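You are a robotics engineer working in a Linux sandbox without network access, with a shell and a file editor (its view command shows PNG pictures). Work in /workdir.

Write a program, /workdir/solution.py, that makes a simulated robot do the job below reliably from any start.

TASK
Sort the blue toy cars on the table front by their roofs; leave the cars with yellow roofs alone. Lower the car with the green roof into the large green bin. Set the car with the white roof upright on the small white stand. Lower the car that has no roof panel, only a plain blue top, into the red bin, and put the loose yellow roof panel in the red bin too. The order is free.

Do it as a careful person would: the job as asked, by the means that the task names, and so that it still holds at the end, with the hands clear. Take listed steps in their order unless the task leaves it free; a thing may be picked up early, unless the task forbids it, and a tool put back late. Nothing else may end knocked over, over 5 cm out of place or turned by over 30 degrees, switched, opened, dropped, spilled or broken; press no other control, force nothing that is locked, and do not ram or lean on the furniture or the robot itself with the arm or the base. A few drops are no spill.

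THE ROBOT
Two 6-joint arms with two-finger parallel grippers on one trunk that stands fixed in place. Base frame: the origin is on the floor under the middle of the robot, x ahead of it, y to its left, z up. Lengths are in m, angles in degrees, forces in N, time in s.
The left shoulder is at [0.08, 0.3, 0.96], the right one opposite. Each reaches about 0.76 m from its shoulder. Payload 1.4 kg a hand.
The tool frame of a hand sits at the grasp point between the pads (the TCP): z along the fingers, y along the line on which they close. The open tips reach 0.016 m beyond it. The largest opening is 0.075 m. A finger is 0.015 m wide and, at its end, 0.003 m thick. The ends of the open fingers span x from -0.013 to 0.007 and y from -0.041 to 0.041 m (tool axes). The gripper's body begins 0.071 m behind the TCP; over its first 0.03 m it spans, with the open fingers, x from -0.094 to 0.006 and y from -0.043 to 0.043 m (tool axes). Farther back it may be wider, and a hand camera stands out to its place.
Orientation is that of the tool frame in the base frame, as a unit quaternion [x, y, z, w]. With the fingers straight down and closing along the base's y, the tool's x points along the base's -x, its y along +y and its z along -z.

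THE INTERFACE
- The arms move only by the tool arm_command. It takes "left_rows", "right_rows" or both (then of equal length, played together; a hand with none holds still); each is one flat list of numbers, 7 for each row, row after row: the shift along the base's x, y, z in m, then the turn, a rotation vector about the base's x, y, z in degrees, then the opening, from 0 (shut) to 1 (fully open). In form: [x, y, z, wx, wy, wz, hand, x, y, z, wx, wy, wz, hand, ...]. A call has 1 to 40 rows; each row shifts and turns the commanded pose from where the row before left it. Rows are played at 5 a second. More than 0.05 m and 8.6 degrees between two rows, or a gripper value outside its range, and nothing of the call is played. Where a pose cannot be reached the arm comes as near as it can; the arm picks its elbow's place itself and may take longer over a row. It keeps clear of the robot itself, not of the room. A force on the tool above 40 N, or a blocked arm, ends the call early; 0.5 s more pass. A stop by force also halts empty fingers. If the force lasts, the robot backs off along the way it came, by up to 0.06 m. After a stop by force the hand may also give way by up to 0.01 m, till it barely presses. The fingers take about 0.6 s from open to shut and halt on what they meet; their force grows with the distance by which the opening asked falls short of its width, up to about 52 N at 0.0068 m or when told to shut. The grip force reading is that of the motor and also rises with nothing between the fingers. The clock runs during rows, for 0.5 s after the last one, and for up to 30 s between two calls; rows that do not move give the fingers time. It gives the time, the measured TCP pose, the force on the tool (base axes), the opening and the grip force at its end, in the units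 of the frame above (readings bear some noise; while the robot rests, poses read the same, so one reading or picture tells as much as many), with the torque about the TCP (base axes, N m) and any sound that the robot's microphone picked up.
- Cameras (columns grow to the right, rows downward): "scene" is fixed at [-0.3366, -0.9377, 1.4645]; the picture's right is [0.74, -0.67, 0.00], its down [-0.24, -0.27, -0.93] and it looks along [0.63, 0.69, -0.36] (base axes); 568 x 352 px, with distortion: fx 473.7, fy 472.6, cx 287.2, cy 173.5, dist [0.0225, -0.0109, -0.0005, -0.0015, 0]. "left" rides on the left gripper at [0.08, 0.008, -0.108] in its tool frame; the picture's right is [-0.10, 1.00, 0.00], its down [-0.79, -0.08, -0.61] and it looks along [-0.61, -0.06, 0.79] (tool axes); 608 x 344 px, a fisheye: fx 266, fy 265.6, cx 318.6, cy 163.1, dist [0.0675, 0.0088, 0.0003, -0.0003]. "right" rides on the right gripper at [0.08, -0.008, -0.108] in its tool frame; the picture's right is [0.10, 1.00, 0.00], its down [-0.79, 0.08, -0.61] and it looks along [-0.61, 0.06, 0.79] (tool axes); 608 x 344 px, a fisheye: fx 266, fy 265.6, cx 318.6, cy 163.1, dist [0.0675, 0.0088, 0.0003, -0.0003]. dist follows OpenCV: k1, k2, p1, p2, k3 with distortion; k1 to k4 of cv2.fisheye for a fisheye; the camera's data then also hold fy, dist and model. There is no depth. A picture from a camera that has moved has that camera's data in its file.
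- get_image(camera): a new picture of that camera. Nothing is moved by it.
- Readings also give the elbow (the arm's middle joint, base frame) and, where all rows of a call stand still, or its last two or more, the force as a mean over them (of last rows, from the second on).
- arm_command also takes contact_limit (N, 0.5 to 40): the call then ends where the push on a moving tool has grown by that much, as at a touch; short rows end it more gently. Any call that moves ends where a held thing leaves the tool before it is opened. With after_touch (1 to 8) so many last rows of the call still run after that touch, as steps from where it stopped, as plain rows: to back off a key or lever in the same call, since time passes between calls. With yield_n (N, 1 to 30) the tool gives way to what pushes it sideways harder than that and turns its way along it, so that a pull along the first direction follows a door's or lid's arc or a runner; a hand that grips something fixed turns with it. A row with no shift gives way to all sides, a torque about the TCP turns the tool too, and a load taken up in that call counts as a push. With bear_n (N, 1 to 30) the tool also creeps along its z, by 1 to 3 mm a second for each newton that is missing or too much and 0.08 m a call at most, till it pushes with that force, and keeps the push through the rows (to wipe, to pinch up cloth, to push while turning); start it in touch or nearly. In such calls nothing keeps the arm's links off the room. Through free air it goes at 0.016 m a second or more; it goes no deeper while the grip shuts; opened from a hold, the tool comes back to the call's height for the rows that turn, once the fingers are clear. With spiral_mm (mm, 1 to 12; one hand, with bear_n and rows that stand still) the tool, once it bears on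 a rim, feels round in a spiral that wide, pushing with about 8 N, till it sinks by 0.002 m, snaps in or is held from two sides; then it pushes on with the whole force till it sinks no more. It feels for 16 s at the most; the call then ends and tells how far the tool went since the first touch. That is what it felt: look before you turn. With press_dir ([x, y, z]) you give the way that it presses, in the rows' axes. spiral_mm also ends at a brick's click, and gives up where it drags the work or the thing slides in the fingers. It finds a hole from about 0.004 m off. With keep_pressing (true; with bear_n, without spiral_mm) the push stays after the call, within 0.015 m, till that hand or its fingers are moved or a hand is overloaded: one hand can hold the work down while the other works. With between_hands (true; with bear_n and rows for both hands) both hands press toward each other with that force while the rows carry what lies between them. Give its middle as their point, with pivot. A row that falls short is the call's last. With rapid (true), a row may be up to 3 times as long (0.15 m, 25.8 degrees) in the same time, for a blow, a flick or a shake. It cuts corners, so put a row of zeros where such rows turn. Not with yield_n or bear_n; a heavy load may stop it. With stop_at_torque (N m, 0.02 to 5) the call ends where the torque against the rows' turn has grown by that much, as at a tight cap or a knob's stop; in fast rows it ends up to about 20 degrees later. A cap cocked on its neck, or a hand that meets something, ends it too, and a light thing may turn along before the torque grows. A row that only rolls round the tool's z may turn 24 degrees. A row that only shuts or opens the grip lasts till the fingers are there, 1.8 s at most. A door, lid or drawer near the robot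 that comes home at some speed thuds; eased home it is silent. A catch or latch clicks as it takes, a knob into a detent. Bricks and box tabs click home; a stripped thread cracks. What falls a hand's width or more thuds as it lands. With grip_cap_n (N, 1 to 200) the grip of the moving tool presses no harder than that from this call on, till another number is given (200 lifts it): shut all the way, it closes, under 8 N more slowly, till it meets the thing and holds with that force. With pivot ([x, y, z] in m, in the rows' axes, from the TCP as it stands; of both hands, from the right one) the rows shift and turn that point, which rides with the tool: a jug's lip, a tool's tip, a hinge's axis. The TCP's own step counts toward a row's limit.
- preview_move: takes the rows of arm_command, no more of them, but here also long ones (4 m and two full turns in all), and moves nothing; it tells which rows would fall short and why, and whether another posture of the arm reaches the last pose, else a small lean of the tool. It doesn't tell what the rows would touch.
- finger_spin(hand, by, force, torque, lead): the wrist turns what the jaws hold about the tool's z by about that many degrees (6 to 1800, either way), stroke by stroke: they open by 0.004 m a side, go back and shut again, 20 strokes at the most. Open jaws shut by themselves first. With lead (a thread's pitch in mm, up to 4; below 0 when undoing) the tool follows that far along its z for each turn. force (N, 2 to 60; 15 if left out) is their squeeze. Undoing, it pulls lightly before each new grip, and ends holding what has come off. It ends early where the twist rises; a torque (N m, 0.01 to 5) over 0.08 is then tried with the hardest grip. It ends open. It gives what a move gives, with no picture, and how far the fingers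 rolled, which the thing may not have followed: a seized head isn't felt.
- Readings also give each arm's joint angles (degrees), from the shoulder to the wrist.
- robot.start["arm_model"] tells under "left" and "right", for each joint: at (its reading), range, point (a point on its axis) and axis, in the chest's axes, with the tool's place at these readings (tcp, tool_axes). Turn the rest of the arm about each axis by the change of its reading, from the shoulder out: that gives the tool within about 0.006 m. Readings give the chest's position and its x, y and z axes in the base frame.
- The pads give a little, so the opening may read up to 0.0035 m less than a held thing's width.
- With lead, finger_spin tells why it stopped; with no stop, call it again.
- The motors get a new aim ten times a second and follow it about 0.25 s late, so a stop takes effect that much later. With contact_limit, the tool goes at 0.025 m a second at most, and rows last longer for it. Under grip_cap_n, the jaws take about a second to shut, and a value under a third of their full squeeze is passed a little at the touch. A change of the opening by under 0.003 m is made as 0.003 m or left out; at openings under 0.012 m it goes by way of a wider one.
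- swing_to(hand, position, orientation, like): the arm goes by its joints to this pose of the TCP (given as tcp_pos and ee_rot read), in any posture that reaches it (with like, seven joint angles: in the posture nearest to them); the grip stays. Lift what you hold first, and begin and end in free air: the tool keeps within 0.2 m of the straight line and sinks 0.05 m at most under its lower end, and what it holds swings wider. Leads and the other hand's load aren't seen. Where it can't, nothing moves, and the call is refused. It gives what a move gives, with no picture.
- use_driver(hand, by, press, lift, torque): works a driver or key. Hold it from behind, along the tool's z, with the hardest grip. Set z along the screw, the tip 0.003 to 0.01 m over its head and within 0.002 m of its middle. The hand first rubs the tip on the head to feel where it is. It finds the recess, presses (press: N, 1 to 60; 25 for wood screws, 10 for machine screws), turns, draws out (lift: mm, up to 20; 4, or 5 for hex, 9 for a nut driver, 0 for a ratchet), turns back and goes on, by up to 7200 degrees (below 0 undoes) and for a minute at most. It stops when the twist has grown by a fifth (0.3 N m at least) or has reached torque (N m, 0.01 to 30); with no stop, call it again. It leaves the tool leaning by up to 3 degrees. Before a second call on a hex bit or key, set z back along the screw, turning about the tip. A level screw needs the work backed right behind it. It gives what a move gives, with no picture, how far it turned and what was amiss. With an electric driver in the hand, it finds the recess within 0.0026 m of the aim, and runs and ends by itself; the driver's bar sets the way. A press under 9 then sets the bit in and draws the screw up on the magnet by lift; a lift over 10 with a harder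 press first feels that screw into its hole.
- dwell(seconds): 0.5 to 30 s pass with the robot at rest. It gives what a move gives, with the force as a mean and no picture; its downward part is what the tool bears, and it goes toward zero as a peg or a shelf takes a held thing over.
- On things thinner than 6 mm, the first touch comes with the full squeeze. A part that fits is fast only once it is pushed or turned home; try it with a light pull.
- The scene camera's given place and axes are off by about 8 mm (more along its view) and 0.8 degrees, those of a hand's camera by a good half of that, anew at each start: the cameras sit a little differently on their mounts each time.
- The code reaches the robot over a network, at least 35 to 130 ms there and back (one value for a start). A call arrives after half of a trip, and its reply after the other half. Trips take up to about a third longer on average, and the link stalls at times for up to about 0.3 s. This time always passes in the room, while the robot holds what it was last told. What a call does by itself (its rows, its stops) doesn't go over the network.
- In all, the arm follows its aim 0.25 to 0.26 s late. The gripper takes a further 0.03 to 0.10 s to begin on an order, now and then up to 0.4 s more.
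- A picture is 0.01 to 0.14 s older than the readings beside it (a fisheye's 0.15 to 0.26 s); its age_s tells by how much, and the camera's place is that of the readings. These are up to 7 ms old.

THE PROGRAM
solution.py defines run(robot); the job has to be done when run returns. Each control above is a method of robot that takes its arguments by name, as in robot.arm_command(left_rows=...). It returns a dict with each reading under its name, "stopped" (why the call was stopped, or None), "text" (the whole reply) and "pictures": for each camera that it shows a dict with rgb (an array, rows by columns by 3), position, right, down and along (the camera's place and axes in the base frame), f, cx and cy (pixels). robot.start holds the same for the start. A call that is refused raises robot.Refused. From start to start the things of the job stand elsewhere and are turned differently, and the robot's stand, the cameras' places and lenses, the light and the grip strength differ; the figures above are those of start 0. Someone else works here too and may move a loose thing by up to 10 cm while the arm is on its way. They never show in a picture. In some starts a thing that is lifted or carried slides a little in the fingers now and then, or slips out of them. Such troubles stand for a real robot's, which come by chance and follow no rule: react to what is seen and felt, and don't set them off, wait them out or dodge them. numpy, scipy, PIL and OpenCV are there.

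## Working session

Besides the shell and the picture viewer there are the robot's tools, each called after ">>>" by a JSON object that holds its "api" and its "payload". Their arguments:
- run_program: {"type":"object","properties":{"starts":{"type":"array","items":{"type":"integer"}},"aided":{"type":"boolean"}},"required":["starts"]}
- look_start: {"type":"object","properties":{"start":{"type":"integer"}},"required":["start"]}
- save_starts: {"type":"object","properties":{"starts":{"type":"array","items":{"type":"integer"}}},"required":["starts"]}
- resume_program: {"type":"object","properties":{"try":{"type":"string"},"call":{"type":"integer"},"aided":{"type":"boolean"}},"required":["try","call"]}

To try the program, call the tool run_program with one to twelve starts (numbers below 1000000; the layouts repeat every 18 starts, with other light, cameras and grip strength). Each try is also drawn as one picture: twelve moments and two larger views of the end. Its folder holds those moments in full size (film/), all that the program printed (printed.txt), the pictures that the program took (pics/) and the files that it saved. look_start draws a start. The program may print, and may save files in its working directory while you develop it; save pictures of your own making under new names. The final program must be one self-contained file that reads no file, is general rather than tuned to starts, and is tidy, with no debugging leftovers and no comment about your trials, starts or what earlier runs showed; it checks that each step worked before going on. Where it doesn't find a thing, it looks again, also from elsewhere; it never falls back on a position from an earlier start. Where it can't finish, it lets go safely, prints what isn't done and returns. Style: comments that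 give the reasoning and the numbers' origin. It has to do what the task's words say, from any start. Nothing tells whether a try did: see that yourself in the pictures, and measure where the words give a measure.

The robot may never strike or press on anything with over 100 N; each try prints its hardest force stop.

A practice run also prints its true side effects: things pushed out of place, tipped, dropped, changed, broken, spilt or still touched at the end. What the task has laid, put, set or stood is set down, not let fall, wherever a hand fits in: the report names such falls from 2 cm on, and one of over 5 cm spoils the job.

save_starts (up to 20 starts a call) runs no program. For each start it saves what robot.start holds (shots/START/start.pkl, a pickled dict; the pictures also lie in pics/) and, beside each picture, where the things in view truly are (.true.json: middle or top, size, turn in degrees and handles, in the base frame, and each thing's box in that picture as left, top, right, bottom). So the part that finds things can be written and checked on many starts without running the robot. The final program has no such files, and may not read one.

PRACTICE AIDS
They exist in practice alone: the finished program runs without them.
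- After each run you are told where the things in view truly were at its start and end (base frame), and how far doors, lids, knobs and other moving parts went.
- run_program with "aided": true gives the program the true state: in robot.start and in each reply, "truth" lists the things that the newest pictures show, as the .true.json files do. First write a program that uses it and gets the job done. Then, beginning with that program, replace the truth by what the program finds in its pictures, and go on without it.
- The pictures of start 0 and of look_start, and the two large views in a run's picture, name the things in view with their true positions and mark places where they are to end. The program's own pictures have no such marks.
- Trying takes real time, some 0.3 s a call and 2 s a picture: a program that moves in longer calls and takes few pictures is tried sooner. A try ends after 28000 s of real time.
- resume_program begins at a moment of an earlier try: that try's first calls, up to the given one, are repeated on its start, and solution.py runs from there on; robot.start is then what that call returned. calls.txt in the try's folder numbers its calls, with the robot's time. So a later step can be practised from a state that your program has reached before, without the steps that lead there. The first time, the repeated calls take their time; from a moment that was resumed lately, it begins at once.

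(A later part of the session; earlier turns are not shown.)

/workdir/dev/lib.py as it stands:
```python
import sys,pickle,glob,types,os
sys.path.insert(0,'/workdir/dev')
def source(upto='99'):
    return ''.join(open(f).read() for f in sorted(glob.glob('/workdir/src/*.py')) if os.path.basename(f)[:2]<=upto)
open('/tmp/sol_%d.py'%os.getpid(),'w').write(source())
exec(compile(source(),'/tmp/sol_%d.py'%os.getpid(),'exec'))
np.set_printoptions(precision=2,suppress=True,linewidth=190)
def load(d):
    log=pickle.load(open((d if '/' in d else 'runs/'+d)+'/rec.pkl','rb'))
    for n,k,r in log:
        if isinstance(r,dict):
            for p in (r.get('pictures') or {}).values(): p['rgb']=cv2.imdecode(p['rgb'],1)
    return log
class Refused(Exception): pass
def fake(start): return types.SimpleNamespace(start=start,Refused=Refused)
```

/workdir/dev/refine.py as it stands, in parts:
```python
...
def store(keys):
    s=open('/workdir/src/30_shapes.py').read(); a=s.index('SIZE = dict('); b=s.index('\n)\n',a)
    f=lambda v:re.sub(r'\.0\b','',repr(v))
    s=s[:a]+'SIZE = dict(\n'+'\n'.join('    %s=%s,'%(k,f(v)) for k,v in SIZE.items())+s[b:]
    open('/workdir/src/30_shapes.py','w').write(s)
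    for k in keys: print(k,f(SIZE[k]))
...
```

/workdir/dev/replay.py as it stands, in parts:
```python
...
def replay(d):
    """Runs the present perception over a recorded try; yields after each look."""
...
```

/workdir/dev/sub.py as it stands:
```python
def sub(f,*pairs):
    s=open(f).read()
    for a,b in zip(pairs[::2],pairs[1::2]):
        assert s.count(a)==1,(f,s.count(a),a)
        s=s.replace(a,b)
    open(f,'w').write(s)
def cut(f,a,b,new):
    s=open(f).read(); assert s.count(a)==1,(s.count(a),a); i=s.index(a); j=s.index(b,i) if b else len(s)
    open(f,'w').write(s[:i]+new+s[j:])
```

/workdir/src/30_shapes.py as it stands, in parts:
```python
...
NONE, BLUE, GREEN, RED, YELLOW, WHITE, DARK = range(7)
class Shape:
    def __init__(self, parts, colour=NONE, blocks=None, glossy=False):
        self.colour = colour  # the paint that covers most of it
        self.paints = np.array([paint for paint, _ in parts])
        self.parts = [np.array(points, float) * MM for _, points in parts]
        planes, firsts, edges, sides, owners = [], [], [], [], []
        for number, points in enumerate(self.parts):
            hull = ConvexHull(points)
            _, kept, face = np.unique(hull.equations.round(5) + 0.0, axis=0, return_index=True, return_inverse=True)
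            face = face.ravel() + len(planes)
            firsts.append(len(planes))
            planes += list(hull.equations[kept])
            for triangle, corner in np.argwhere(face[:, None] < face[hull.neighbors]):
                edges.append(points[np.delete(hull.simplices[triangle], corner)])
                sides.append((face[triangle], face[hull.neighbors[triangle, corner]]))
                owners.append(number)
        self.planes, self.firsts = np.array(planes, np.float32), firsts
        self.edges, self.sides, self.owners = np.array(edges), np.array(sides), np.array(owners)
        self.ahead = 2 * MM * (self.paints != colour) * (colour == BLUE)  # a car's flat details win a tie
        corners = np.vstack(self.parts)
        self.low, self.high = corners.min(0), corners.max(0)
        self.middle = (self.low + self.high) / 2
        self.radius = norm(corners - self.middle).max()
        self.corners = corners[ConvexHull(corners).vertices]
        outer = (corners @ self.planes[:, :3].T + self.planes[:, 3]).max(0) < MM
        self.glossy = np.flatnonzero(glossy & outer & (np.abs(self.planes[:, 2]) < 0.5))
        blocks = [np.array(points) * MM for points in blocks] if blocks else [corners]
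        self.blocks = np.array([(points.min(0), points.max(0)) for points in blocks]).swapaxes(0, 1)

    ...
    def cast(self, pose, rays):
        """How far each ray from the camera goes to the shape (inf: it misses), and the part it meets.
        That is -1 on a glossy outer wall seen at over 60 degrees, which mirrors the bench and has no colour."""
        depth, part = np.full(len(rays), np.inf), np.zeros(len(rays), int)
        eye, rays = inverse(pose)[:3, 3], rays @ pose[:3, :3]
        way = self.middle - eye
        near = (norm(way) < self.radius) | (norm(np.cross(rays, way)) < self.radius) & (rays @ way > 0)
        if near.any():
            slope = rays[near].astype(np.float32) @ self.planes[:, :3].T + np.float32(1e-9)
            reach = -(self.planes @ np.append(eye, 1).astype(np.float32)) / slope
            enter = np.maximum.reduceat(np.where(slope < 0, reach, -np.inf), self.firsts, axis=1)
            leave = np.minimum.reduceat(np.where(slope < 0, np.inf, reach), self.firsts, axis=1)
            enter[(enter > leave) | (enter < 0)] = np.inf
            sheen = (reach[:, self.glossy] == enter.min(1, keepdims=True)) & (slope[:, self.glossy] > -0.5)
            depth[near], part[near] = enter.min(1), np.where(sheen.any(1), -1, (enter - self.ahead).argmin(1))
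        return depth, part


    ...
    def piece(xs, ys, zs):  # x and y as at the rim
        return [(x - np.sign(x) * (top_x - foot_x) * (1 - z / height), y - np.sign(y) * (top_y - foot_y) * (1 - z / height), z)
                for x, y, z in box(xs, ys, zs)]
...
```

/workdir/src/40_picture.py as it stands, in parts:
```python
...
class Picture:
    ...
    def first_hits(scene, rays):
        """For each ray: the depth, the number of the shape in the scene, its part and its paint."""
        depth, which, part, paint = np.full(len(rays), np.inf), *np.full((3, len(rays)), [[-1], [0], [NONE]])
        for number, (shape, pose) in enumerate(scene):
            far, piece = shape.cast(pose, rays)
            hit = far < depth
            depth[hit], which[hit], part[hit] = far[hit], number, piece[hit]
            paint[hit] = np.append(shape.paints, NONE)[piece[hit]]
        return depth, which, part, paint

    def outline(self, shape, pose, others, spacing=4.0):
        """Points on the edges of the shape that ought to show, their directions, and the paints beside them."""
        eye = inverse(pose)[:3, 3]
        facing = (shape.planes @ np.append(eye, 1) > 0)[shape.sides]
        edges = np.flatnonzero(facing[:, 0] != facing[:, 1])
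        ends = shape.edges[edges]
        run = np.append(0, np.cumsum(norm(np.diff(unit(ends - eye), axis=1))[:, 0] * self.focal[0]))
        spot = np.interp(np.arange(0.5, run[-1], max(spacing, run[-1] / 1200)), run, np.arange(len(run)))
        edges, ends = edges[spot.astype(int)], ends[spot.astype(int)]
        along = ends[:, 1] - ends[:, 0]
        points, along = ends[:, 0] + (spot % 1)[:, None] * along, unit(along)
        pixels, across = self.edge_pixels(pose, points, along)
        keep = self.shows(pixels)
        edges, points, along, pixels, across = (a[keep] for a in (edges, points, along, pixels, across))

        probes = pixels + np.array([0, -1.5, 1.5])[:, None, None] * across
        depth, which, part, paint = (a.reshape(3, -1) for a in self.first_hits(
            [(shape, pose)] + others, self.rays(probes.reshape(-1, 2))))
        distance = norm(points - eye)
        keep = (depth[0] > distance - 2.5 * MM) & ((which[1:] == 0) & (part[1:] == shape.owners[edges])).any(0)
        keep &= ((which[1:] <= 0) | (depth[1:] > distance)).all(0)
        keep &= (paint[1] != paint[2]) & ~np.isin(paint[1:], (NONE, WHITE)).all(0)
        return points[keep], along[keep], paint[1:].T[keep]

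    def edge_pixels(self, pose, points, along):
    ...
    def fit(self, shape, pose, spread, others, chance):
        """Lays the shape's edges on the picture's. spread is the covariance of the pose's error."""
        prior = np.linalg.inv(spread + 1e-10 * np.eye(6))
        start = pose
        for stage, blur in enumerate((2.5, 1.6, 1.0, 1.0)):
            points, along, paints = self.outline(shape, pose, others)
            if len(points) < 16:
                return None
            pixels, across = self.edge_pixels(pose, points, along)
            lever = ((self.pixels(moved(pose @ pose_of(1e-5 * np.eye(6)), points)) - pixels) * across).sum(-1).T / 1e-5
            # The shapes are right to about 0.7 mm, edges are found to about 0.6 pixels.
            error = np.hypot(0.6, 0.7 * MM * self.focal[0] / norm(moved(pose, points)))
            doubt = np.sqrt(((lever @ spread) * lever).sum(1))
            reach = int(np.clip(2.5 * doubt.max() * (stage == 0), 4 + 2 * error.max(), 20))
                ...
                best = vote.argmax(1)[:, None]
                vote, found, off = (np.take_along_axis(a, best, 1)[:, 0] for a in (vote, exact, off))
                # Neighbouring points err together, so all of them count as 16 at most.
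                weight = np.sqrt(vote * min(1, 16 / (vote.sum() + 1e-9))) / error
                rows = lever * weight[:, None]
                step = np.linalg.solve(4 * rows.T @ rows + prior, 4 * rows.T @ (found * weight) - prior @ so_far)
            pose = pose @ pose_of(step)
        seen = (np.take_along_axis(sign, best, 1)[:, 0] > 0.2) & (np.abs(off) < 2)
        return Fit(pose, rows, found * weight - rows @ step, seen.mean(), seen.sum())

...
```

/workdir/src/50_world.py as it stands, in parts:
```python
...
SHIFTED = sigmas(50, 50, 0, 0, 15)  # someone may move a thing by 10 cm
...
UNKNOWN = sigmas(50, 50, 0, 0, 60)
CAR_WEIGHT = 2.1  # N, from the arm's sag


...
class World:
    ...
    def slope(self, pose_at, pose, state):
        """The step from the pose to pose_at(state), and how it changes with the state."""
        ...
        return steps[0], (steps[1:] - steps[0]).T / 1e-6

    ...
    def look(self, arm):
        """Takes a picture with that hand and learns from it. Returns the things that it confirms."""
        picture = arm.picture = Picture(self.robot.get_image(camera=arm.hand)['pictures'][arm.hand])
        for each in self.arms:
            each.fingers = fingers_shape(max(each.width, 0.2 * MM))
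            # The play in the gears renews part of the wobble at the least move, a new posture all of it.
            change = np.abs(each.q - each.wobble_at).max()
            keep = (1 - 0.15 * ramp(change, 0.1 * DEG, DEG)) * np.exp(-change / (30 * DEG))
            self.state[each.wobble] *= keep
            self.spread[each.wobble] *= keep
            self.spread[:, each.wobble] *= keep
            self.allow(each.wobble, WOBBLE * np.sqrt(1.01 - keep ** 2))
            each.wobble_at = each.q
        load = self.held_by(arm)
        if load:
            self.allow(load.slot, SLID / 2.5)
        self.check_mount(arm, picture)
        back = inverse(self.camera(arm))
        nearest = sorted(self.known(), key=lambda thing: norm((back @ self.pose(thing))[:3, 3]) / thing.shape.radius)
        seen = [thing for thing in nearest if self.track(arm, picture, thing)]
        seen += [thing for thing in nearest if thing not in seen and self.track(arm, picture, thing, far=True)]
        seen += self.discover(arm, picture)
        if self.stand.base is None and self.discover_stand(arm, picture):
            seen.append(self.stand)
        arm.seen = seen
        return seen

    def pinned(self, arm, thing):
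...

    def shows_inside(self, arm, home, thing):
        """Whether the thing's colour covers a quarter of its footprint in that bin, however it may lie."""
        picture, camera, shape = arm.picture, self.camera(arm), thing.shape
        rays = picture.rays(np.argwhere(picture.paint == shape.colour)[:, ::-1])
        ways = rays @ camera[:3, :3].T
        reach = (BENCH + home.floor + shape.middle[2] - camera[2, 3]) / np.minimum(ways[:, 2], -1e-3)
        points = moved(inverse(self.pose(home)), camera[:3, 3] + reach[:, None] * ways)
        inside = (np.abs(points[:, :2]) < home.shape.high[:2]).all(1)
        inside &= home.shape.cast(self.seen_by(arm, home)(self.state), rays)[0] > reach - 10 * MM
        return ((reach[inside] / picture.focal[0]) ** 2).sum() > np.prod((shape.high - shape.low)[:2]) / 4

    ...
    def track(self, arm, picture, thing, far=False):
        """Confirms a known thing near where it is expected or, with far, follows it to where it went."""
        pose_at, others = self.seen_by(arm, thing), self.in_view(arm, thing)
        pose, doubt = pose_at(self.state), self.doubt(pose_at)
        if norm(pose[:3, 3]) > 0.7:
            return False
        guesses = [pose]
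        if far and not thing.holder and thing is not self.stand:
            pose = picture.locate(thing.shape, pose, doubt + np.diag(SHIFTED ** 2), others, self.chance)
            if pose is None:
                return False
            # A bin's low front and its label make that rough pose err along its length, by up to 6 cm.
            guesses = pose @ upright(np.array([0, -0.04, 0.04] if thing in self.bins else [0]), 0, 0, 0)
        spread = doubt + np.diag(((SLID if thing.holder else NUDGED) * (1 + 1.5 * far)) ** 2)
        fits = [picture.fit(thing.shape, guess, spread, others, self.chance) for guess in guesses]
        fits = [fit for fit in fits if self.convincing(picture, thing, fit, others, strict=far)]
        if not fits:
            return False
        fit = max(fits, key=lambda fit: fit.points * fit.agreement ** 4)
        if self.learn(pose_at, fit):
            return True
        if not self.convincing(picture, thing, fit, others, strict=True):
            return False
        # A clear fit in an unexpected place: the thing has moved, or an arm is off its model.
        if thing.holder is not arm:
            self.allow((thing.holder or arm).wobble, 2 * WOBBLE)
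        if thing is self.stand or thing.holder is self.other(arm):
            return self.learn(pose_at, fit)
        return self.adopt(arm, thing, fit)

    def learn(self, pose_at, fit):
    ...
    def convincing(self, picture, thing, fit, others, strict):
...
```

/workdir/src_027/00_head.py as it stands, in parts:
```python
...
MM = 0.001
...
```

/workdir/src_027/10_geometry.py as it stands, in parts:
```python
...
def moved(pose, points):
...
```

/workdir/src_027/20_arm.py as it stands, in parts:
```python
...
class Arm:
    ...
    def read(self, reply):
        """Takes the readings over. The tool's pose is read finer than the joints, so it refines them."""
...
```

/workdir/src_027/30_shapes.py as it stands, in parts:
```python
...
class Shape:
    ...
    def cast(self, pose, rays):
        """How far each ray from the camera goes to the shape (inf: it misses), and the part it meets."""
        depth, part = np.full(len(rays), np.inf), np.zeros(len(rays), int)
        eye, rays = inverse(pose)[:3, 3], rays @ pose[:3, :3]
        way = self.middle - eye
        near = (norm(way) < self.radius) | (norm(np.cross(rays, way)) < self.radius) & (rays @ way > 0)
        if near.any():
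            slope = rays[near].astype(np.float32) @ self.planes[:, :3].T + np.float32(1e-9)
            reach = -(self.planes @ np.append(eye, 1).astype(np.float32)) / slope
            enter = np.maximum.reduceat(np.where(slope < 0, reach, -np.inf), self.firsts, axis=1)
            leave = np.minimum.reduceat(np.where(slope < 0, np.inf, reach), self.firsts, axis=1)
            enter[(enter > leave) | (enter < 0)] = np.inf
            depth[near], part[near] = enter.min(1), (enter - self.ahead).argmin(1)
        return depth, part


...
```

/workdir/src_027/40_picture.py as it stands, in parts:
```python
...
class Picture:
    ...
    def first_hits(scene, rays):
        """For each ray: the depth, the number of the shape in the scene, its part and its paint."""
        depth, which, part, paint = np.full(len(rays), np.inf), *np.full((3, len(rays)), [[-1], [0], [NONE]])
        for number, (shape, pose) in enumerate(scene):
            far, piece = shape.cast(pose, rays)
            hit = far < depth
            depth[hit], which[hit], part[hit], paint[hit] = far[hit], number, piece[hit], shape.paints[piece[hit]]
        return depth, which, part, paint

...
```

```bash
cd /workdir && cat dev/replay.py dev/repsum.py dev/rep.sh dev/repview.py; ls; ls runs 2>/dev/null | tail; diff src_027/50_world.py src/50_world.py
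```

```text
import sys,copy; sys.path.insert(0,'/workdir/dev')
from binfit import *
NAMES=dict(gbin='green_bin',rbin='red_bin',green='green_car',white='white_car',plain='plain_car',panel='panel',stand='stand')
def replay(d):
    """Runs the present perception over a recorded try; yields after each look."""
    log,B=beliefs(d); rb=fake(log[0][2]); w=World(rb); prev={}
    for i,(n,hand,things,cam,tools,seen,widths) in enumerate(B):
        r=[x[2] for x in log[:n] if x[0]!='get_image'][-1]
        # holder changes happened at the posture of the grip
        for k in NAMES:
            t=getattr(w,NAMES[k]); now=things.get(k,(None,None))[1]; was=prev.get(k,(None,None))[1]
            if now!=was:
                h=now or was; a=w.arms[HANDS.index(h)]
                js=[j for j in range(B[i-1][0],n) if log[j][0]=='arm_command' and h+'_rows' in log[j][1] and (log[j][1][h+'_rows'][-1]==0)==bool(now)]
                if js: a.read(log[js[0]][2])
                if t.base is None: pass
                elif now: w.put(t,inverse(w.tool(a))@w.pose(t),SLID,a)
                elif k in things and log[js[0]-1][0]=='get_image': w.put(t,w.at_rest(t,w.pose(t)),t.seated+1.5*NUDGED)
                else: t.base=t.holder=None
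        for a in w.arms: a.read(r)
        prev=things; arm=w.arms[HANDS.index(hand)]; rb.get_image=lambda camera: log[n][2]
        s=w.look(arm); yield i,w,arm,[k for k in NAMES if getattr(w,NAMES[k]) in s],log,B
def err(w,log,B,i,k):
    P=truepose(log,B,i,k); t=getattr(w,NAMES[k])
    return np.nan if P is None or t.base is None else norm((w.pose(t)-P)[:2,3])/MM
if __name__=='__main__':
  rows=[]
  for d in sys.argv[2:]:
    for i,w,arm,seen,log,B in replay(d):
        held=w.held_by(arm); cam=w.camera(arm); T=w.tool(arm)
        for k in('gbin','rbin'):
            t=getattr(w,NAMES[k])
            if t.base is None or i<8: continue
            L=moved(inverse(w.pose(t)),T[:3,3][None])[0]; M=w.seen_by(arm,t)(w.state)[:3,3]
            kind='top' if held and (np.abs(L[:2])<[.117,.075]).all() and L[2]>0.13 else 'inside' if (np.abs(L[:2])<[.117,.075]).all() and L[2]<0.13 else 'view' if not held and L[2]>.14 and unit(M)@unit(np.array([0,-.22,1]))>np.cos(14*DEG) and norm(M)<.5 else 'side' if norm(L[:2])<0.32 else 'far'
            row=dict(d=d,i=i,k=k,kind=kind,seen=w.pinned(arm,t),err=err(w,log,B,i,k),trials=[])
            seen0=arm.seen
            if kind in('top','view') or kind=='side' and i%3==0:
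                for _ in range(3 if kind!='side' else 1):
                    keep=t.base,w.state.copy(),w.spread.copy(),w.feet,w.bench,w.fence
                    a,r=rng.uniform(0,2*np.pi),rng.uniform(0.025,0.1); P0=w.pose(t)
                    t.base=t.base@upright(r*np.cos(a),r*np.sin(a),0,rng.normal(0,0.03))
                    ok=w.track(arm,arm.picture,t) or w.track(arm,arm.picture,t,far=True)
                    arm.seen=[t]*ok; row['trials'].append((w.pinned(arm,t),norm((w.pose(t)-P0)[:2,3])/MM,r/MM))
                    t.base,w.state,w.spread,w.feet,w.bench,w.fence=keep
            rows.append(row); arm.seen=seen0
  pickle.dump(rows,open(sys.argv[1],'wb'))
import pickle,sys,numpy as np
R=sum([pickle.load(open(f,'rb')) for f in sys.argv[1:]],[])
for k in('gbin','rbin'):
  for kind in('view','top','inside','side','far'):
    r=[x for x in R if x['k']==k and x['kind']==kind]; t=np.array([y for x in r for y in x['trials']]).reshape(-1,3); e=np.array([x['err'] for x in r])
    print(k,kind,len(r),'seen %.2f'%np.mean([x['seen'] for x in r]),'err med %.1f p95 %.1f >12: %d'%(np.nanmedian(e),np.nanpercentile(e,95),(e>12).sum()),'| moved: %d found %d, falsely confirmed %d, unseen %d'%(len(t),((t[:,0]>0)&(t[:,1]<12)).sum(),((t[:,0]>0)&(t[:,1]>=12)).sum(),(t[:,0]==0).sum()))
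print('unseen views',[(x['d'][-7:],x['i'],x['k'][0]) for x in R if x['kind']=='view' and not x['seen']][:30])
print('big errors',[(x['d'][-7:],x['i'],x['k'][0],round(x['err'])) for x in R if x['err']>12 and x['seen']][:30])
export OMP_NUM_THREADS=1; cd /workdir
python dev/replay.py /tmp/a.pkl 026_start66 027_start73 027_start58 025_start3 022_start32 026_start56 020_start13 2>&1 | tail -5 &
python dev/replay.py /tmp/b.pkl 026_start55 027_start19 027_start67 020_start10 022_start35 026_start61 026_start60 2>&1 | tail -5; wait
python dev/repsum.py /tmp/a.pkl /tmp/b.pkl
import sys; sys.path.insert(0,'/workdir/dev')
from replay import *
ims=[]
for a in sys.argv[1:]:
    d,k,idx=a.split(':'); I=list(map(int,idx.split(',')))
    for i,w,arm,seen,log,B in replay(d):
        t=getattr(w,NAMES[k])
        if min(I)-3<=i: print(d,i,arm.hand[0],seen,'err %.0f'%err(w,log,B,i,k),'sd',(np.sqrt(np.diag(w.doubt(w.seen_by(arm,t)))[:2])/MM).round(1))
        if i in I: ims.append(draw(arm.picture,log[B[i][0]][2]['pictures'][arm.hand]['rgb'],[(t.shape,w.seen_by(arm,t)(w.state))],0.85,others=w.in_view(arm,t)))
        if i==max(I): break
sheet(ims,3,'v/%s.png'%os.environ.get('O','a'))
__pycache__
build.sh
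dev
pics
runs
shots
solution.py
src
src_027
start0
truthlist.py
v
026_start67
027_start19
027_start55
027_start58
027_start64
027_start67
027_start73
028_start28
028_start57
028_start58
63,64c63,64
<         self.things = [self.green_bin, self.red_bin, self.green_car, self.white_car, self.plain_car,
<                        self.panel, self.stand]
---
>         self.bins = [self.green_bin, self.red_bin]
>         self.things = self.bins + [self.green_car, self.white_car, self.plain_car, self.panel, self.stand]
203,207c203,206
<     def bin_shows(self, arm, home):
<         """Whether the bin was in its place in that arm's last picture. Its colour will do for that,
<         since a fit of the edges fails on walls that mirror the light."""
<         pose = self.seen_by(arm, home)(self.state)
<         return home in arm.seen or arm.picture.paint_shares(home.shape, pose, self.in_view(arm, home))[0] > 0.85
---
>     def pinned(self, arm, thing):
>         """Whether that arm's last picture showed the thing, and its place is known to 8 mm each way.
>         A view of one wall alone doesn't tell how far along that wall a bin has been moved."""
>         return thing in arm.seen and np.diag(self.doubt(self.seen_by(arm, thing)))[:2].max() < (8 * MM) ** 2
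236a236
>         guesses = [pose]
241,243c241,246
<         allowance = np.diag(((SLID if thing.holder else NUDGED) * (1 + 1.5 * far)) ** 2)
<         fit = picture.fit(thing.shape, pose, doubt + allowance, others, self.chance)
<         if not self.convincing(picture, thing, fit, others, strict=far):
---
>             # A bin's low front and its label make that rough pose err along its length, by up to 6 cm.
>             guesses = pose @ upright(np.array([0, -0.04, 0.04] if thing in self.bins else [0]), 0, 0, 0)
>         spread = doubt + np.diag(((SLID if thing.holder else NUDGED) * (1 + 1.5 * far)) ** 2)
>         fits = [picture.fit(thing.shape, guess, spread, others, self.chance) for guess in guesses]
>         fits = [fit for fit in fits if self.convincing(picture, thing, fit, others, strict=far)]
>         if not fits:
244a248
>         fit = max(fits, key=lambda fit: fit.points * fit.agreement ** 4)
267c271,273
<         if fit is None or fit.agreement < (0.72 if strict else 0.55):
---
>         # The share of the edges that must be found. A bin's are plain and sharp, a car's are rounded.
>         least = ((0.7, 0.8) if thing in self.bins else (0.55, 0.72))[strict]
>         if fit is None or fit.agreement < least:
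269c275
<         if strict and fit.points < (22 if thing is self.panel else 45):
---
>         if strict and fit.points < (45 if thing.shape.colour == BLUE else 22):
293c299
<         for under in (self.green_bin, self.red_bin, self.stand):
---
>         for under in self.bins + [self.stand]:
304,305c310,311
<         low = self.pose(thing)[2, 3] < BENCH + 0.07
<         return low and (self.lies_at(thing, self.green_bin) or self.lies_at(thing, self.red_bin))
---
>         pose = self.pose(thing)
>         return pose[2, 3] < BENCH + 0.07 and self.support(thing, pose) in self.bins
```

```bash
cd /workdir && cat dev/trace.py dev/rec.py dev/bel.py dev/sub.py
```

```text
# ---- development only: a trace of the main steps
def _short(w): return {w.green_bin:'gbin',w.red_bin:'rbin',w.green_car:'green',w.white_car:'white',w.plain_car:'plain',w.panel:'panel',w.stand:'stand'}
_LOG=[]
def _log(*a):
    _LOG.append(' '.join(str(x) for x in a)); open('trace.txt','w').write('\n'.join(_LOG)+'\n')
_look=World.look
def look(w,arm):
    seen=_look(w,arm); S=_short(w); n=len(w.robot.log)-1
    w.robot.beliefs.append((n,arm.hand,{S[t]:(w.pose(t),t.holder and t.holder.hand) for t in w.known()},w.camera(arm),[w.tool(a) for a in w.arms],[S[t] for t in seen],[a.width for a in w.arms]))
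    _log('  look#%d call %d'%(len(w.robot.beliefs)-1,n),arm.hand[0],'tcp',np.round(w.tool(arm)[:3,3],3),'w %.1f'%(arm.width/MM),*[S[t] for t in seen]); return seen
World.look=look
_best=best_plan
def best_plan(w,thing,a,b):
    p=_best(w,thing,a,b)
    if p.arm:
        R=Room(w,p.arm,but=thing,alone=True); c=[R.hand_clearance(q,min(OPEN,p.grip.width+s.opening)).min()/MM for q,s in zip(p.postures,(a,b))]
        L=inverse(p.grip.frame)@p.grasp; _log('clear %.0f %.0f'%tuple(c),'plan',_short(w)[thing],p.arm.hand,'cost %.0f width %.0f lean %.0f'%(p.cost,p.grip.width/MM,np.arctan2(L[0,2],-L[2,2])/DEG),'bench'*a.on_bench,'->','bench'*b.on_bench)
    else: _log('plan',_short(w)[thing],None)
    return p
World.look=look
_ti=Trouble.__init__
def _tinit(s,*a): _ti(s,*a); _log('TROUBLE',*a)
Trouble.__init__=_tinit
for _n in('take','set_down'):
    def _wrap(f,n):
        def g(s,thing,*a,**k): _log(n.upper(),_short(s.world)[thing]); return f(s,thing,*a,**k)
        return g
    setattr(Job,_n,_wrap(getattr(Job,_n),_n))


# ---- development only: records every call and reply
import pickle as _pickle, traceback as _tb, time as _time
np.set_printoptions(precision=3, suppress=True, linewidth=170)
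class _Rec:
    def __init__(s, robot):
        s.beliefs = []; s._r = robot; s.Refused = robot.Refused; s.start = robot.start; s.log = [('start', {}, s._pack(robot.start))]
    def _pack(s, r):
        r = dict(r)
        if r.get('pictures'):
            r['pictures'] = {c: {**p, 'rgb': cv2.imencode('.png', p['rgb'])[1]} for c, p in r['pictures'].items()}
        return r
    def __getattr__(s, name):
        f = getattr(s._r, name)
        def call(**k):
            try: r = f(**k)
            except s.Refused as e:
                s.log.append((name, k, ('refused', str(e)))); raise
            s.log.append((name, k, s._pack(r))); return r
        return call
_run = run
def run(robot):
    rec = _Rec(robot)
    try: _run(rec)
    except Exception: _tb.print_exc()
    _pickle.dump(rec.log, open('rec.pkl', 'wb')); _pickle.dump(rec.beliefs, open('beliefs.pkl', 'wb'))
import sys; sys.path.insert(0,'/workdir/dev')
from lib import *
from ovl import *
SH=dict(gbin=bin_shape(GREEN),rbin=bin_shape(RED),green=car_shape(GREEN),white=car_shape(WHITE),plain=car_shape(BLUE),panel=Shape(roof_panel(YELLOW,0,0),YELLOW),stand=stand_shape())
def rundir(d): return sorted(glob.glob('/workdir/runs/'+d+'*'))[0]
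def beliefs(d): d=rundir(d); return load(d),pickle.load(open(d+'/beliefs.pkl','rb'))
if __name__=='__main__':
    # bel.py cols scale run:idx,idx   (negative scale: no overlay)
    cols=int(sys.argv[1]); sc=float(sys.argv[2]); ims=[]
    for a in sys.argv[3:]:
        d,idx=a.split(':'); log,B=beliefs(d)
        for i in map(int,idx.split(',')):
            n,hand,things,cam,tools,seen,widths=B[i]; data=log[n][2]['pictures'][hand]; pic=Picture(data); back=inverse(cam)
            items=[(SH[k],back@P) for k,(P,h) in things.items()]+[(fingers_shape(max(w,2e-4)),back@T) for w,T in zip(widths,tools)]
            im=draw(pic,data['rgb'],items if sc>0 else [],abs(sc),others=[(HAND_BODY,back@T) for T in tools])
            cv2.putText(im,'%s #%d %s %s'%(d,i,hand[0],' '.join(seen)),(5,im.shape[0]-8),0,0.55,(0,255,255),2); ims.append(im)
    sheet(ims,cols)
def sub(f,*pairs):
    s=open(f).read()
    for a,b in zip(pairs[::2],pairs[1::2]):
        assert s.count(a)==1,(f,s.count(a),a)
        s=s.replace(a,b)
    open(f,'w').write(s)
def cut(f,a,b,new):
    s=open(f).read(); assert s.count(a)==1,(s.count(a),a); i=s.index(a); j=s.index(b,i) if b else len(s)
    open(f,'w').write(s[:i]+new+s[j:])
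```

```bash
cd /workdir && export OMP_NUM_THREADS=1 && cat dev/binfit.py dev/ovl.py dev/lib.py | head -120 && python dev/repview.py 025_start3:gbin:8,9 020_start13:gbin:8,9 027_start19:gbin:17,18 020_start10:gbin:18 027_start58:rbin:61,62
```

```text
import sys; sys.path.insert(0,'/workdir/dev')
from t5 import *
NM={'gbin':'good parts bin','rbin':'reject bin'}
def truepose(log,B,i,k):
    for j in list(range(i,-1,-1)):
        T=[t for t in (log[B[j][0]][2].get('truth') or []) if t['name']==NM[k]]
        if T: return upright(*T[0]['centre'][:2],BENCH,(T[0]['yaw']-90)*DEG)
if __name__=='__main__':
  ims=[]
  for a in sys.argv[1:]:
    d,k,idx=a.split(':'); log,B=beliefs(d)
    for i in map(int,idx.split(',')):
        pic,P,oth,T,w=ctx(d,i,k); P=inverse(B[i][3])@truepose(log,B,i,k)
        f=pic.fit(SH[k],P,np.diag(sigmas(5,5,3,0.7,2)**2),oth,rng)
        print(d,i,'agree %.2f pts %d'%(f.agreement,f.points),(step_of(inverse(P)@f.pose)/sigmas(1,1,1,1,1)).round(1),pic.paint_shares(SH[k],f.pose,oth))
        ims.append(draw(pic,log[B[i][0]][2]['pictures'][B[i][1]]['rgb'],[(SH[k],f.pose)],1.3,others=oth))
  sheet(ims,2)
from lib import *
COL=np.array([(255,255,255),(255,128,0),(0,255,0),(0,0,255),(0,255,255),(255,255,255),(0,0,0)])
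def draw(pic,raw,items,scale=3,crop=None,others=[]):
    im=cv2.resize(raw[...,::-1],None,fx=scale,fy=scale,interpolation=cv2.INTER_CUBIC); allp=[]
    for i,(sh,pose) in enumerate(items):
        pts,al,pa=pic.outline(sh,pose,[o for j,o in enumerate(items) if j!=i]+others,2.5)
        if not len(pts): continue
        px,ac=pic.edge_pixels(pose,pts,al); allp.append(px)
        sg,ex=pic.edge_signs(px,ac,pa,4); ok=((sg>0.2)&(np.abs(ex)<2.0)).any(1)
        for p,o,q in zip(px,ok,pa): cv2.circle(im,tuple(np.round(((p+0.5)*scale-0.5)*4).astype(int)),5,((0,255,0) if q.any() else (255,255,0)) if o else (255,0,255),-1,cv2.LINE_AA,2)
    if crop is not None and allp:
        p=allp[0]; c=((p.min(0)+p.max(0))/2*scale).astype(int); im=np.pad(im,((crop[1],crop[1]),(crop[0],crop[0]),(0,0)))
        im=im[c[1]+crop[1]//2:c[1]+crop[1]//2+crop[1],c[0]+crop[0]//2:c[0]+crop[0]//2+crop[0]]
    return im
def sheet(ims,cols,out='v/a.png'):
    ims=list(ims)
    while len(ims)%cols: ims.append(ims[0]*0)
    cv2.imwrite(out,np.vstack([np.hstack(ims[i:i+cols]) for i in range(0,len(ims),cols)]))
import sys,pickle,glob,types,os
sys.path.insert(0,'/workdir/dev')
def source(upto='99'):
    return ''.join(open(f).read() for f in sorted(glob.glob('/workdir/src/*.py')) if os.path.basename(f)[:2]<=upto)
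open('/tmp/sol_%d.py'%os.getpid(),'w').write(source())
exec(compile(source(),'/tmp/sol_%d.py'%os.getpid(),'exec'))
np.set_printoptions(precision=2,suppress=True,linewidth=190)
def load(d):
    log=pickle.load(open((d if '/' in d else 'runs/'+d)+'/rec.pkl','rb'))
    for n,k,r in log:
        if isinstance(r,dict):
            for p in (r.get('pictures') or {}).values(): p['rgb']=cv2.imdecode(p['rgb'],1)
    return log
class Refused(Exception): pass
def fake(start): return types.SimpleNamespace(start=start,Refused=Refused)
025_start3 5 r ['gbin', 'green', 'white', 'plain'] err 1 sd [1.  0.5]
025_start3 6 r ['rbin', 'green', 'plain', 'panel', 'stand'] err 1 sd [1.6 0.7]
025_start3 7 r ['gbin', 'rbin', 'plain', 'stand'] err 1 sd [1.4 0.7]
025_start3 8 r ['green', 'white', 'plain', 'panel'] err 55 sd [0.8 0.6]
025_start3 9 r ['gbin', 'green', 'white'] err 1 sd [1.2 1.1]
020_start13 5 r ['gbin', 'green', 'white', 'plain', 'panel', 'stand'] err 4 sd [0.9 0.5]
020_start13 6 r ['rbin', 'green', 'plain', 'panel', 'stand'] err 3 sd [1.6 0.7]
020_start13 7 r ['rbin', 'plain', 'stand'] err 4 sd [1.6 1. ]
020_start13 8 r ['green', 'white', 'plain', 'panel', 'stand'] err 56 sd [0.8 0.6]
020_start13 9 r ['gbin', 'green', 'white'] err 3 sd [1.2 1.2]
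027_start19 14 r ['plain'] err 33 sd [1.4 1.2]
027_start19 15 r [] err 33 sd [1.7 1.5]
027_start19 16 r ['plain', 'panel'] err 33 sd [1.4 1.3]
027_start19 17 r ['green', 'white'] err 34 sd [3.9 4.4]
027_start19 18 l ['rbin'] err 34 sd [10.4  4.4]
020_start10 15 r ['gbin', 'green'] err 1 sd [2.  1.1]
020_start10 16 r ['gbin', 'green', 'white', 'plain', 'stand'] err 0 sd [0.5 0.3]
020_start10 17 r ['gbin', 'green', 'white', 'plain', 'panel'] err 1 sd [0.5 0.3]
020_start10 18 l ['rbin', 'plain'] err 0 sd [3.6 1.4]
027_start58 58 r ['rbin', 'white'] err 52 sd [9.3 6.2]
027_start58 59 l ['white'] err 44 sd [7.9 7.8]
027_start58 60 r ['white'] err 44 sd [7.6 6.3]
027_start58 61 l ['white'] err 45 sd [7.8 7.6]
027_start58 62 r ['white'] err 45 sd [7.6 6.3]
```

View /workdir/v/a.png

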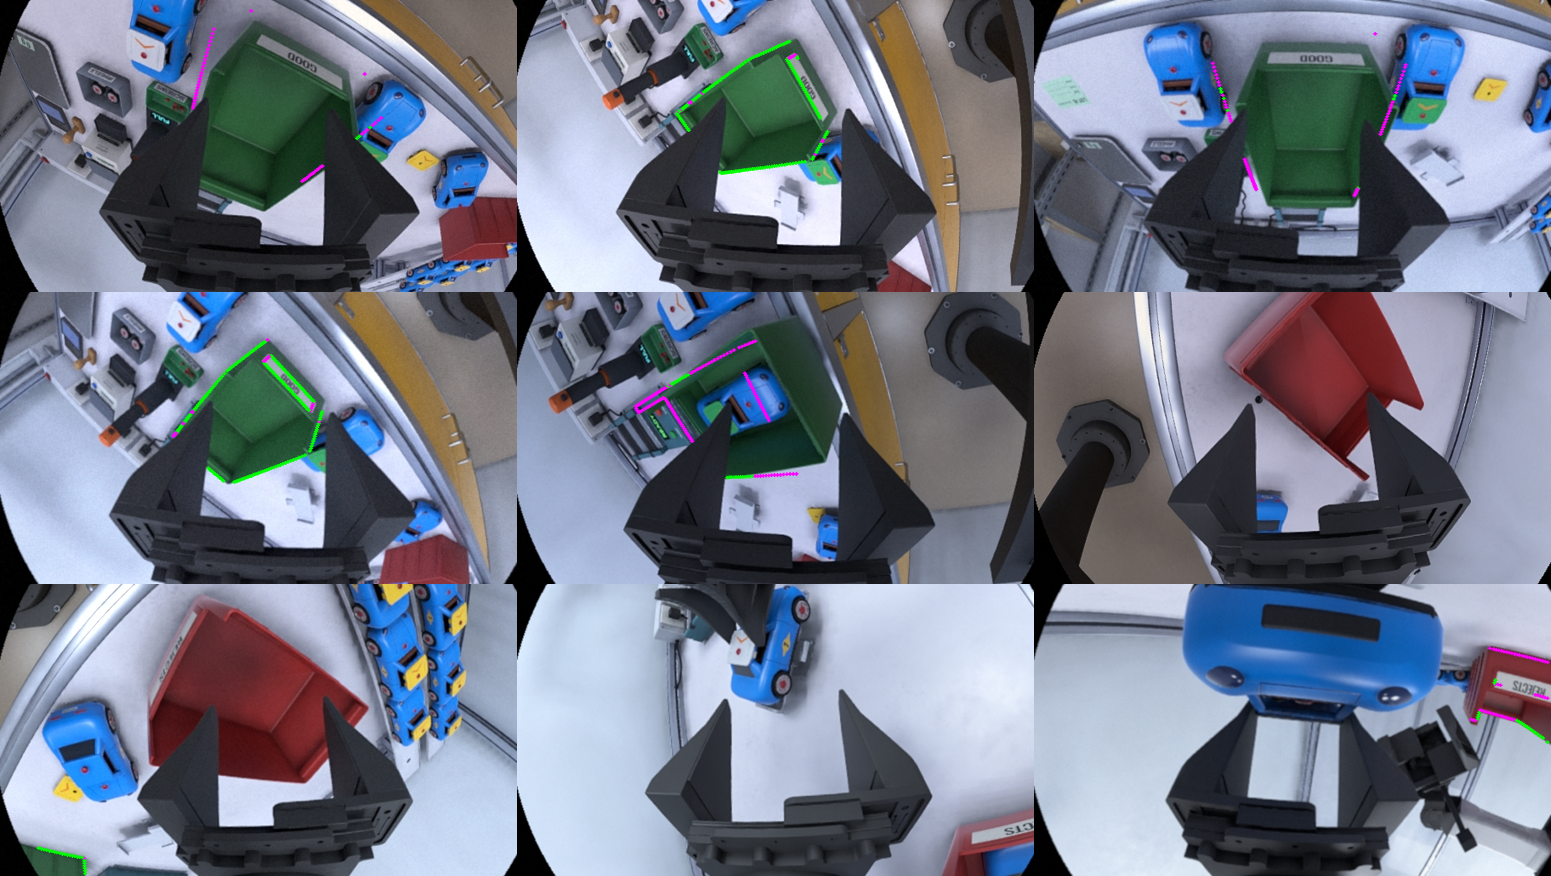

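```bash
cd /workdir && export OMP_NUM_THREADS=1 && cp -r src src_028 && cat > /tmp/e.py <<'EOF'
import sys; sys.path.insert(0,'/workdir/dev')
from sub import *
f='src/30_shapes.py'
sub(f,"""        outer = (corners @ self.planes[:, :3].T + self.planes[:, 3]).max(0) < MM
        self.glossy = np.flatnonzero(glossy & outer & (np.abs(self.planes[:, 2]) < 0.5))
""","""        outer = (corners @ self.planes[:, :3].T + self.planes[:, 3]).max(0) < MM
        self.glossy = glossy & outer & (np.abs(self.planes[:, 2]) < 0.5)  # the faces that may mirror the bench
""",'''and the part it meets.
        That is -1 on a glossy outer wall seen at over 60 degrees, which mirrors the bench and has no colour."""''','''and the part it meets."""''',
"""            sheen = (reach[:, self.glossy] == enter.min(1, keepdims=True)) & (slope[:, self.glossy] > -0.5)
            depth[near], part[near] = enter.min(1), np.where(sheen.any(1), -1, (enter - self.ahead).argmin(1))
""","""            depth[near], part[near] = enter.min(1), (enter - self.ahead).argmin(1)
""")
f='src/40_picture.py'
sub(f,"np.append(shape.paints, NONE)[piece[hit]]","shape.paints[piece[hit]]",
'''"""Points on the edges of the shape that ought to show, their directions, and the paints beside them."""''',
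'''"""Points on the edges of the shape that are in sight, their directions, the paints beside them, and
        whether they are bound to show: a glossy wall seen at over 60 degrees may take the bench's colour."""''',
"""        facing = (shape.planes @ np.append(eye, 1) > 0)[shape.sides]
""","""        height = shape.planes @ np.append(eye, 1)  # of the eye over each face
        facing = (height > 0)[shape.sides]
""",
"""        return points[keep], along[keep], paint[1:].T[keep]
""","""        sure = np.where(shape.glossy & (height > 0), height, np.inf)[shape.sides[edges]].min(1) > 0.5 * distance
        return points[keep], along[keep], paint[1:].T[keep], sure[keep]
""",
"points, along, paints = self.outline","points, along, paints, sure = self.outline",
"seen.mean(), seen.sum())","seen.sum() / max((sure | seen).sum(), len(seen) / 2), seen.sum())")
f='src/50_world.py'
cut(f,"    def pinned(self","    def shows_inside",'')
sub(f,"""        arm.seen = seen
        return seen
""","""        arm.seen = seen
        return seen
""","""        if self.learn(pose_at, fit):
            return True
        if not self.convincing(picture, thing, fit, others, strict=True):
            return False
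""","""        # A view of one wall alone doesn't tell how far along that wall a bin has been moved.
        vague = np.linalg.inv(fit.rows.T @ fit.rows + np.linalg.inv(doubt + np.diag(SHIFTED ** 2)))
        pinned = thing not in self.bins or np.diag(vague)[:2].max() < (PIN * MM) ** 2
        if self.learn(pose_at, fit):
            return pinned
        if not (pinned and self.convincing(picture, thing, fit, others, strict=True)):
            return False
""","CAR_WEIGHT = 2.1","PIN = 5\nCAR_WEIGHT = 2.1")
sub('dev/ovl.py',"pts,al,pa=pic.outline(sh,pose,[o for j,o in enumerate(items) if j!=i]+others,2.5)","pts,al,pa=pic.outline(sh,pose,[o for j,o in enumerate(items) if j!=i]+others,2.5)[:3]")
s=open('dev/replay.py').read().replace("w.pinned(arm,t)","(t in arm.seen)"); open('dev/replay.py','w').write(s)
EOF
python /tmp/e.py && time sh dev/rep.sh
```

```text
Traceback (most recent call last):
  File "/workdir/dev/replay.py", line 44, in <module>
    arm.seen=[t]*ok; row['trials'].append(((t in arm.seen),norm((w.pose(t)-P0)[:2,3])/MM,r/MM))
             ~~~^~~
TypeError: can't multiply sequence by non-int of type 'numpy.bool'
gbin view 37 seen 0.97 err med 3.1 p95 12.6 >12: 2 | moved: 111 found 92, falsely confirmed 5, unseen 14
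gbin top 16 seen 1.00 err med 2.3 p95 4.5 >12: 0 | moved: 48 found 31, falsely confirmed 2, unseen 15
gbin inside 46 seen 0.41 err med 2.4 p95 35.5 >12: 7 | moved: 0 found 0, falsely confirmed 0, unseen 0
gbin side 343 seen 0.76 err med 2.3 p95 6.2 >12: 8 | moved: 119 found 47, falsely confirmed 8, unseen 64
gbin far 435 seen 0.22 err med 2.3 p95 6.2 >12: 6 | moved: 0 found 0, falsely confirmed 0, unseen 0
rbin view 76 seen 1.00 err med 3.3 p95 8.0 >12: 1 | moved: 228 found 225, falsely confirmed 3, unseen 0
rbin top 35 seen 1.00 err med 2.0 p95 6.5 >12: 1 | moved: 105 found 76, falsely confirmed 3, unseen 26
rbin inside 116 seen 0.64 err med 3.7 p95 11.0 >12: 3 | moved: 0 found 0, falsely confirmed 0, unseen 0
rbin side 146 seen 0.58 err med 2.6 p95 7.8 >12: 2 | moved: 45 found 22, falsely confirmed 0, unseen 23
rbin far 504 seen 0.22 err med 2.5 p95 6.9 >12: 4 | moved: 0 found 0, falsely confirmed 0, unseen 0
unseen views [('start19', 17, 'g')]
big errors [('start66', 11, 'g', 57), ('start66', 12, 'g', 61), ('start73', 10, 'g', 15), ('start73', 12, 'g', 13), ('start58', 49, 'r', 16), ('_start3', 8, 'g', 17), ('_start3', 44, 'r', 12), ('_start3', 60, 'r', 18), ('_start3', 61, 'r', 14), ('start56', 38, 'g', 17), ('start56', 54, 'r', 15), ('start13', 46, 'r', 34), ('start13', 48, 'r', 28), ('start13', 50, 'r', 24), ('start19', 23, 'g', 34), ('start19', 24, 'g', 33), ('start10', 18, 'r', 18)]
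real	4m15.947s
user	6m34.410s
sys	0m18.185s
```

```bash
cd /workdir && export OMP_NUM_THREADS=1 && sed -i 's/arm.seen=\[t\]\*ok/arm.seen=[t]*bool(ok)/' dev/replay.py && rm /tmp/a.pkl /tmp/b.pkl && time sh dev/rep.sh
```

```text
gbin view 37 seen 1.00 err med 3.5 p95 10.1 >12: 1 | moved: 111 found 98, falsely confirmed 2, unseen 11
gbin top 16 seen 1.00 err med 3.6 p95 8.1 >12: 0 | moved: 48 found 33, falsely confirmed 2, unseen 13
gbin inside 46 seen 0.09 err med 3.5 p95 35.7 >12: 7 | moved: 0 found 0, falsely confirmed 0, unseen 0
gbin side 343 seen 0.71 err med 3.2 p95 15.9 >12: 23 | moved: 119 found 65, falsely confirmed 8, unseen 46
gbin far 435 seen 0.20 err med 3.1 p95 6.2 >12: 0 | moved: 0 found 0, falsely confirmed 0, unseen 0
rbin view 76 seen 1.00 err med 3.3 p95 8.0 >12: 1 | moved: 228 found 225, falsely confirmed 3, unseen 0
rbin top 35 seen 0.94 err med 2.7 p95 10.7 >12: 2 | moved: 105 found 78, falsely confirmed 6, unseen 21
rbin inside 116 seen 0.54 err med 3.5 p95 11.0 >12: 3 | moved: 0 found 0, falsely confirmed 0, unseen 0
rbin side 151 seen 0.54 err med 2.8 p95 14.3 >12: 8 | moved: 47 found 23, falsely confirmed 3, unseen 21
rbin far 499 seen 0.19 err med 2.3 p95 7.1 >12: 7 | moved: 0 found 0, falsely confirmed 0, unseen 0
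unseen views []
big errors [('start66', 11, 'g', 57), ('start66', 12, 'g', 61), ('start73', 10, 'g', 15), ('start73', 12, 'g', 13), ('start58', 49, 'r', 16), ('_start3', 8, 'g', 17), ('_start3', 44, 'r', 12), ('_start3', 60, 'r', 18), ('_start3', 61, 'r', 14), ('start56', 38, 'g', 17), ('start56', 54, 'r', 15), ('start13', 46, 'r', 34), ('start13', 48, 'r', 28), ('start13', 50, 'r', 24), ('start55', 23, 'r', 19), ('start55', 69, 'g', 17), ('start55', 85, 'g', 15), ('start55', 87, 'g', 14), ('start19', 10, 'g', 18), ('start19', 11, 'g', 12), ('start19', 12, 'g', 16), ('start19', 45, 'g', 18), ('start19', 46, 'g', 22), ('start19', 47, 'g', 25), ('start19', 48, 'g', 25), ('start19', 49, 'g', 26), ('start10', 11, 'g', 49), ('start10', 12, 'g', 46), ('start10', 18, 'r', 27), ('start60', 41, 'r', 34)]
real	4m2.705s
user	7m31.377s
sys	0m19.862s
```

```bash
cd /workdir && export OMP_NUM_THREADS=1 && python dev/repview.py 026_start66:gbin:11 020_start10:gbin:11 020_start10:rbin:18 020_start13:rbin:46 026_start60:rbin:41 026_start55:rbin:23 025_start3:gbin:8 027_start19:gbin:10,46
```

```text
026_start66 8 r ['gbin', 'green', 'white', 'plain'] err 9 sd [0.9 0.9]
026_start66 9 r ['rbin', 'green', 'white', 'plain', 'panel', 'stand'] err 9 sd [3.3 3.4]
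026_start66 10 r ['green', 'plain', 'panel', 'stand'] err 8 sd [2.5 0.7]
026_start66 11 r ['gbin', 'green', 'plain', 'panel', 'stand'] err 58 sd [2.7 0.6]
020_start10 8 r ['gbin', 'green', 'white', 'plain', 'panel'] err 1 sd [0.5 0.4]
020_start10 9 r ['gbin', 'green', 'plain', 'panel'] err 1 sd [0.9 0.4]
020_start10 10 r ['gbin', 'rbin', 'green', 'plain', 'panel', 'stand'] err 1 sd [0.6 0.4]
020_start10 11 r ['rbin', 'green', 'plain', 'panel', 'stand'] err 1 sd [0.7 0.4]
020_start10 15 r ['green'] err 2 sd [3.8 2.3]
020_start10 16 r ['green', 'white', 'plain', 'stand'] err 2 sd [1.  0.7]
020_start10 17 r ['gbin', 'green', 'white', 'plain', 'panel'] err 2 sd [1.  0.8]
020_start10 18 l ['rbin', 'plain'] err 27 sd [0.8 1.1]
020_start13 43 r ['gbin', 'white'] err 2 sd [2.5 1. ]
020_start13 44 r ['white'] err 2 sd [4.  1.8]
020_start13 45 r ['gbin', 'white'] err 2 sd [3.4 1.2]
020_start13 46 r ['rbin', 'white'] err 34 sd [2.3 2.3]
026_start60 38 l ['plain', 'stand'] err 1 sd [0.4 0.5]
026_start60 39 l ['gbin', 'rbin', 'plain', 'stand'] err 1 sd [2.3 2.3]
026_start60 40 l ['rbin', 'plain', 'stand'] err 1 sd [1.3 0.6]
026_start60 41 l ['rbin', 'plain'] err 35 sd [7.1 2.3]
026_start55 20 l ['rbin', 'plain', 'stand'] err 2 sd [0.6 0.7]
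026_start55 21 r ['rbin', 'plain', 'stand'] err 2 sd [0.5 0.7]
026_start55 22 r ['rbin', 'plain', 'stand'] err 2 sd [0.5 0.7]
026_start55 23 r ['rbin', 'plain', 'stand'] err 18 sd [ 7.  10.5]
025_start3 5 r ['gbin', 'green', 'white', 'plain'] err 2 sd [1.  0.5]
025_start3 6 r ['rbin', 'green', 'plain', 'panel', 'stand'] err 3 sd [2.3 1.3]
025_start3 7 r ['gbin', 'rbin', 'plain', 'stand'] err 3 sd [1.4 0.7]
025_start3 8 r ['gbin', 'green', 'white', 'plain', 'panel'] err 17 sd [1.1 1.6]
027_start19 7 r ['gbin', 'rbin', 'green', 'plain', 'stand'] err 5 sd [0.9 0.5]
027_start19 8 r ['gbin', 'green'] err 5 sd [0.8 0.6]
027_start19 9 r ['gbin', 'green', 'plain'] err 5 sd [0.9 0.5]
027_start19 10 r ['rbin', 'green', 'plain', 'panel', 'stand'] err 4 sd [0.9 0.5]
027_start19 11 r ['gbin', 'rbin', 'green', 'plain', 'panel', 'stand'] err 13 sd [4.2 0.4]
027_start19 12 r ['gbin', 'rbin', 'green', 'plain', 'panel', 'stand'] err 17 sd [2.9 0.4]
027_start19 13 r ['gbin', 'green', 'white', 'plain', 'stand'] err 4 sd [3.  0.5]
027_start19 14 r ['plain'] err 33 sd [3.1 1.4]
027_start19 15 r [] err 33 sd [3.2 1.7]
027_start19 16 r ['plain', 'panel'] err 33 sd [3.  1.5]
027_start19 17 r ['gbin', 'green', 'white'] err 5 sd [3.7 4.3]
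027_start19 18 l ['rbin'] err 5 sd [4.6 3.9]
027_start19 19 l ['rbin', 'plain', 'stand'] err 5 sd [3.7 3.8]
027_start19 20 r ['rbin', 'plain', 'stand'] err 5 sd [3.6 3.8]
027_start19 21 r ['rbin', 'plain', 'stand'] err 5 sd [3.6 3.8]
027_start19 22 r ['rbin', 'plain', 'stand'] err 5 sd [3.9 3.9]
027_start19 23 r ['gbin', 'rbin', 'plain', 'panel'] err 4 sd [3.  1.7]
027_start19 24 r ['gbin', 'plain', 'panel', 'stand'] err 5 sd [2.  0.6]
027_start19 25 r ['gbin', 'plain', 'panel', 'stand'] err 5 sd [1.4 0.5]
027_start19 26 l ['plain', 'panel', 'stand'] err 5 sd [1.9 1. ]
027_start19 27 l ['gbin', 'rbin', 'plain', 'panel', 'stand'] err 4 sd [0.7 0.7]
027_start19 28 l ['gbin', 'rbin', 'plain', 'panel'] err 5 sd [0.8 0.7]
027_start19 29 l ['gbin', 'rbin', 'plain', 'stand'] err 5 sd [0.8 0.7]
027_start19 30 l ['rbin', 'panel'] err 5 sd [3.1 2. ]
027_start19 31 l ['rbin', 'panel'] err 5 sd [3.2 1.9]
027_start19 32 l ['rbin', 'panel'] err 5 sd [3.6 2. ]
027_start19 33 l ['panel'] err 5 sd [3.9 2.1]
027_start19 34 l ['rbin', 'panel'] err 4 sd [3.4 1.9]
027_start19 35 l ['rbin', 'panel'] err 4 sd [2.6 1.1]
027_start19 36 l ['rbin', 'panel'] err 4 sd [2.4 1. ]
027_start19 37 r ['gbin', 'rbin', 'plain', 'stand'] err 6 sd [0.6 0.5]
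027_start19 38 l ['gbin', 'plain', 'stand'] err 6 sd [1.1 0.6]
027_start19 39 l ['gbin', 'plain', 'stand'] err 5 sd [0.8 0.4]
027_start19 40 l ['gbin', 'plain', 'stand'] err 5 sd [0.9 0.4]
027_start19 41 l ['rbin', 'plain'] err 5 sd [2.6 1. ]
027_start19 42 l ['stand'] err 5 sd [1.9 1.3]
027_start19 43 r ['gbin', 'green', 'white'] err 5 sd [1.3 0.7]
027_start19 44 r ['gbin', 'white'] err 4 sd [1.1 0.5]
027_start19 45 r ['gbin', 'white'] err 19 sd [3.2 0.4]
027_start19 46 r ['gbin', 'white'] err 23 sd [1.7 0.5]
```

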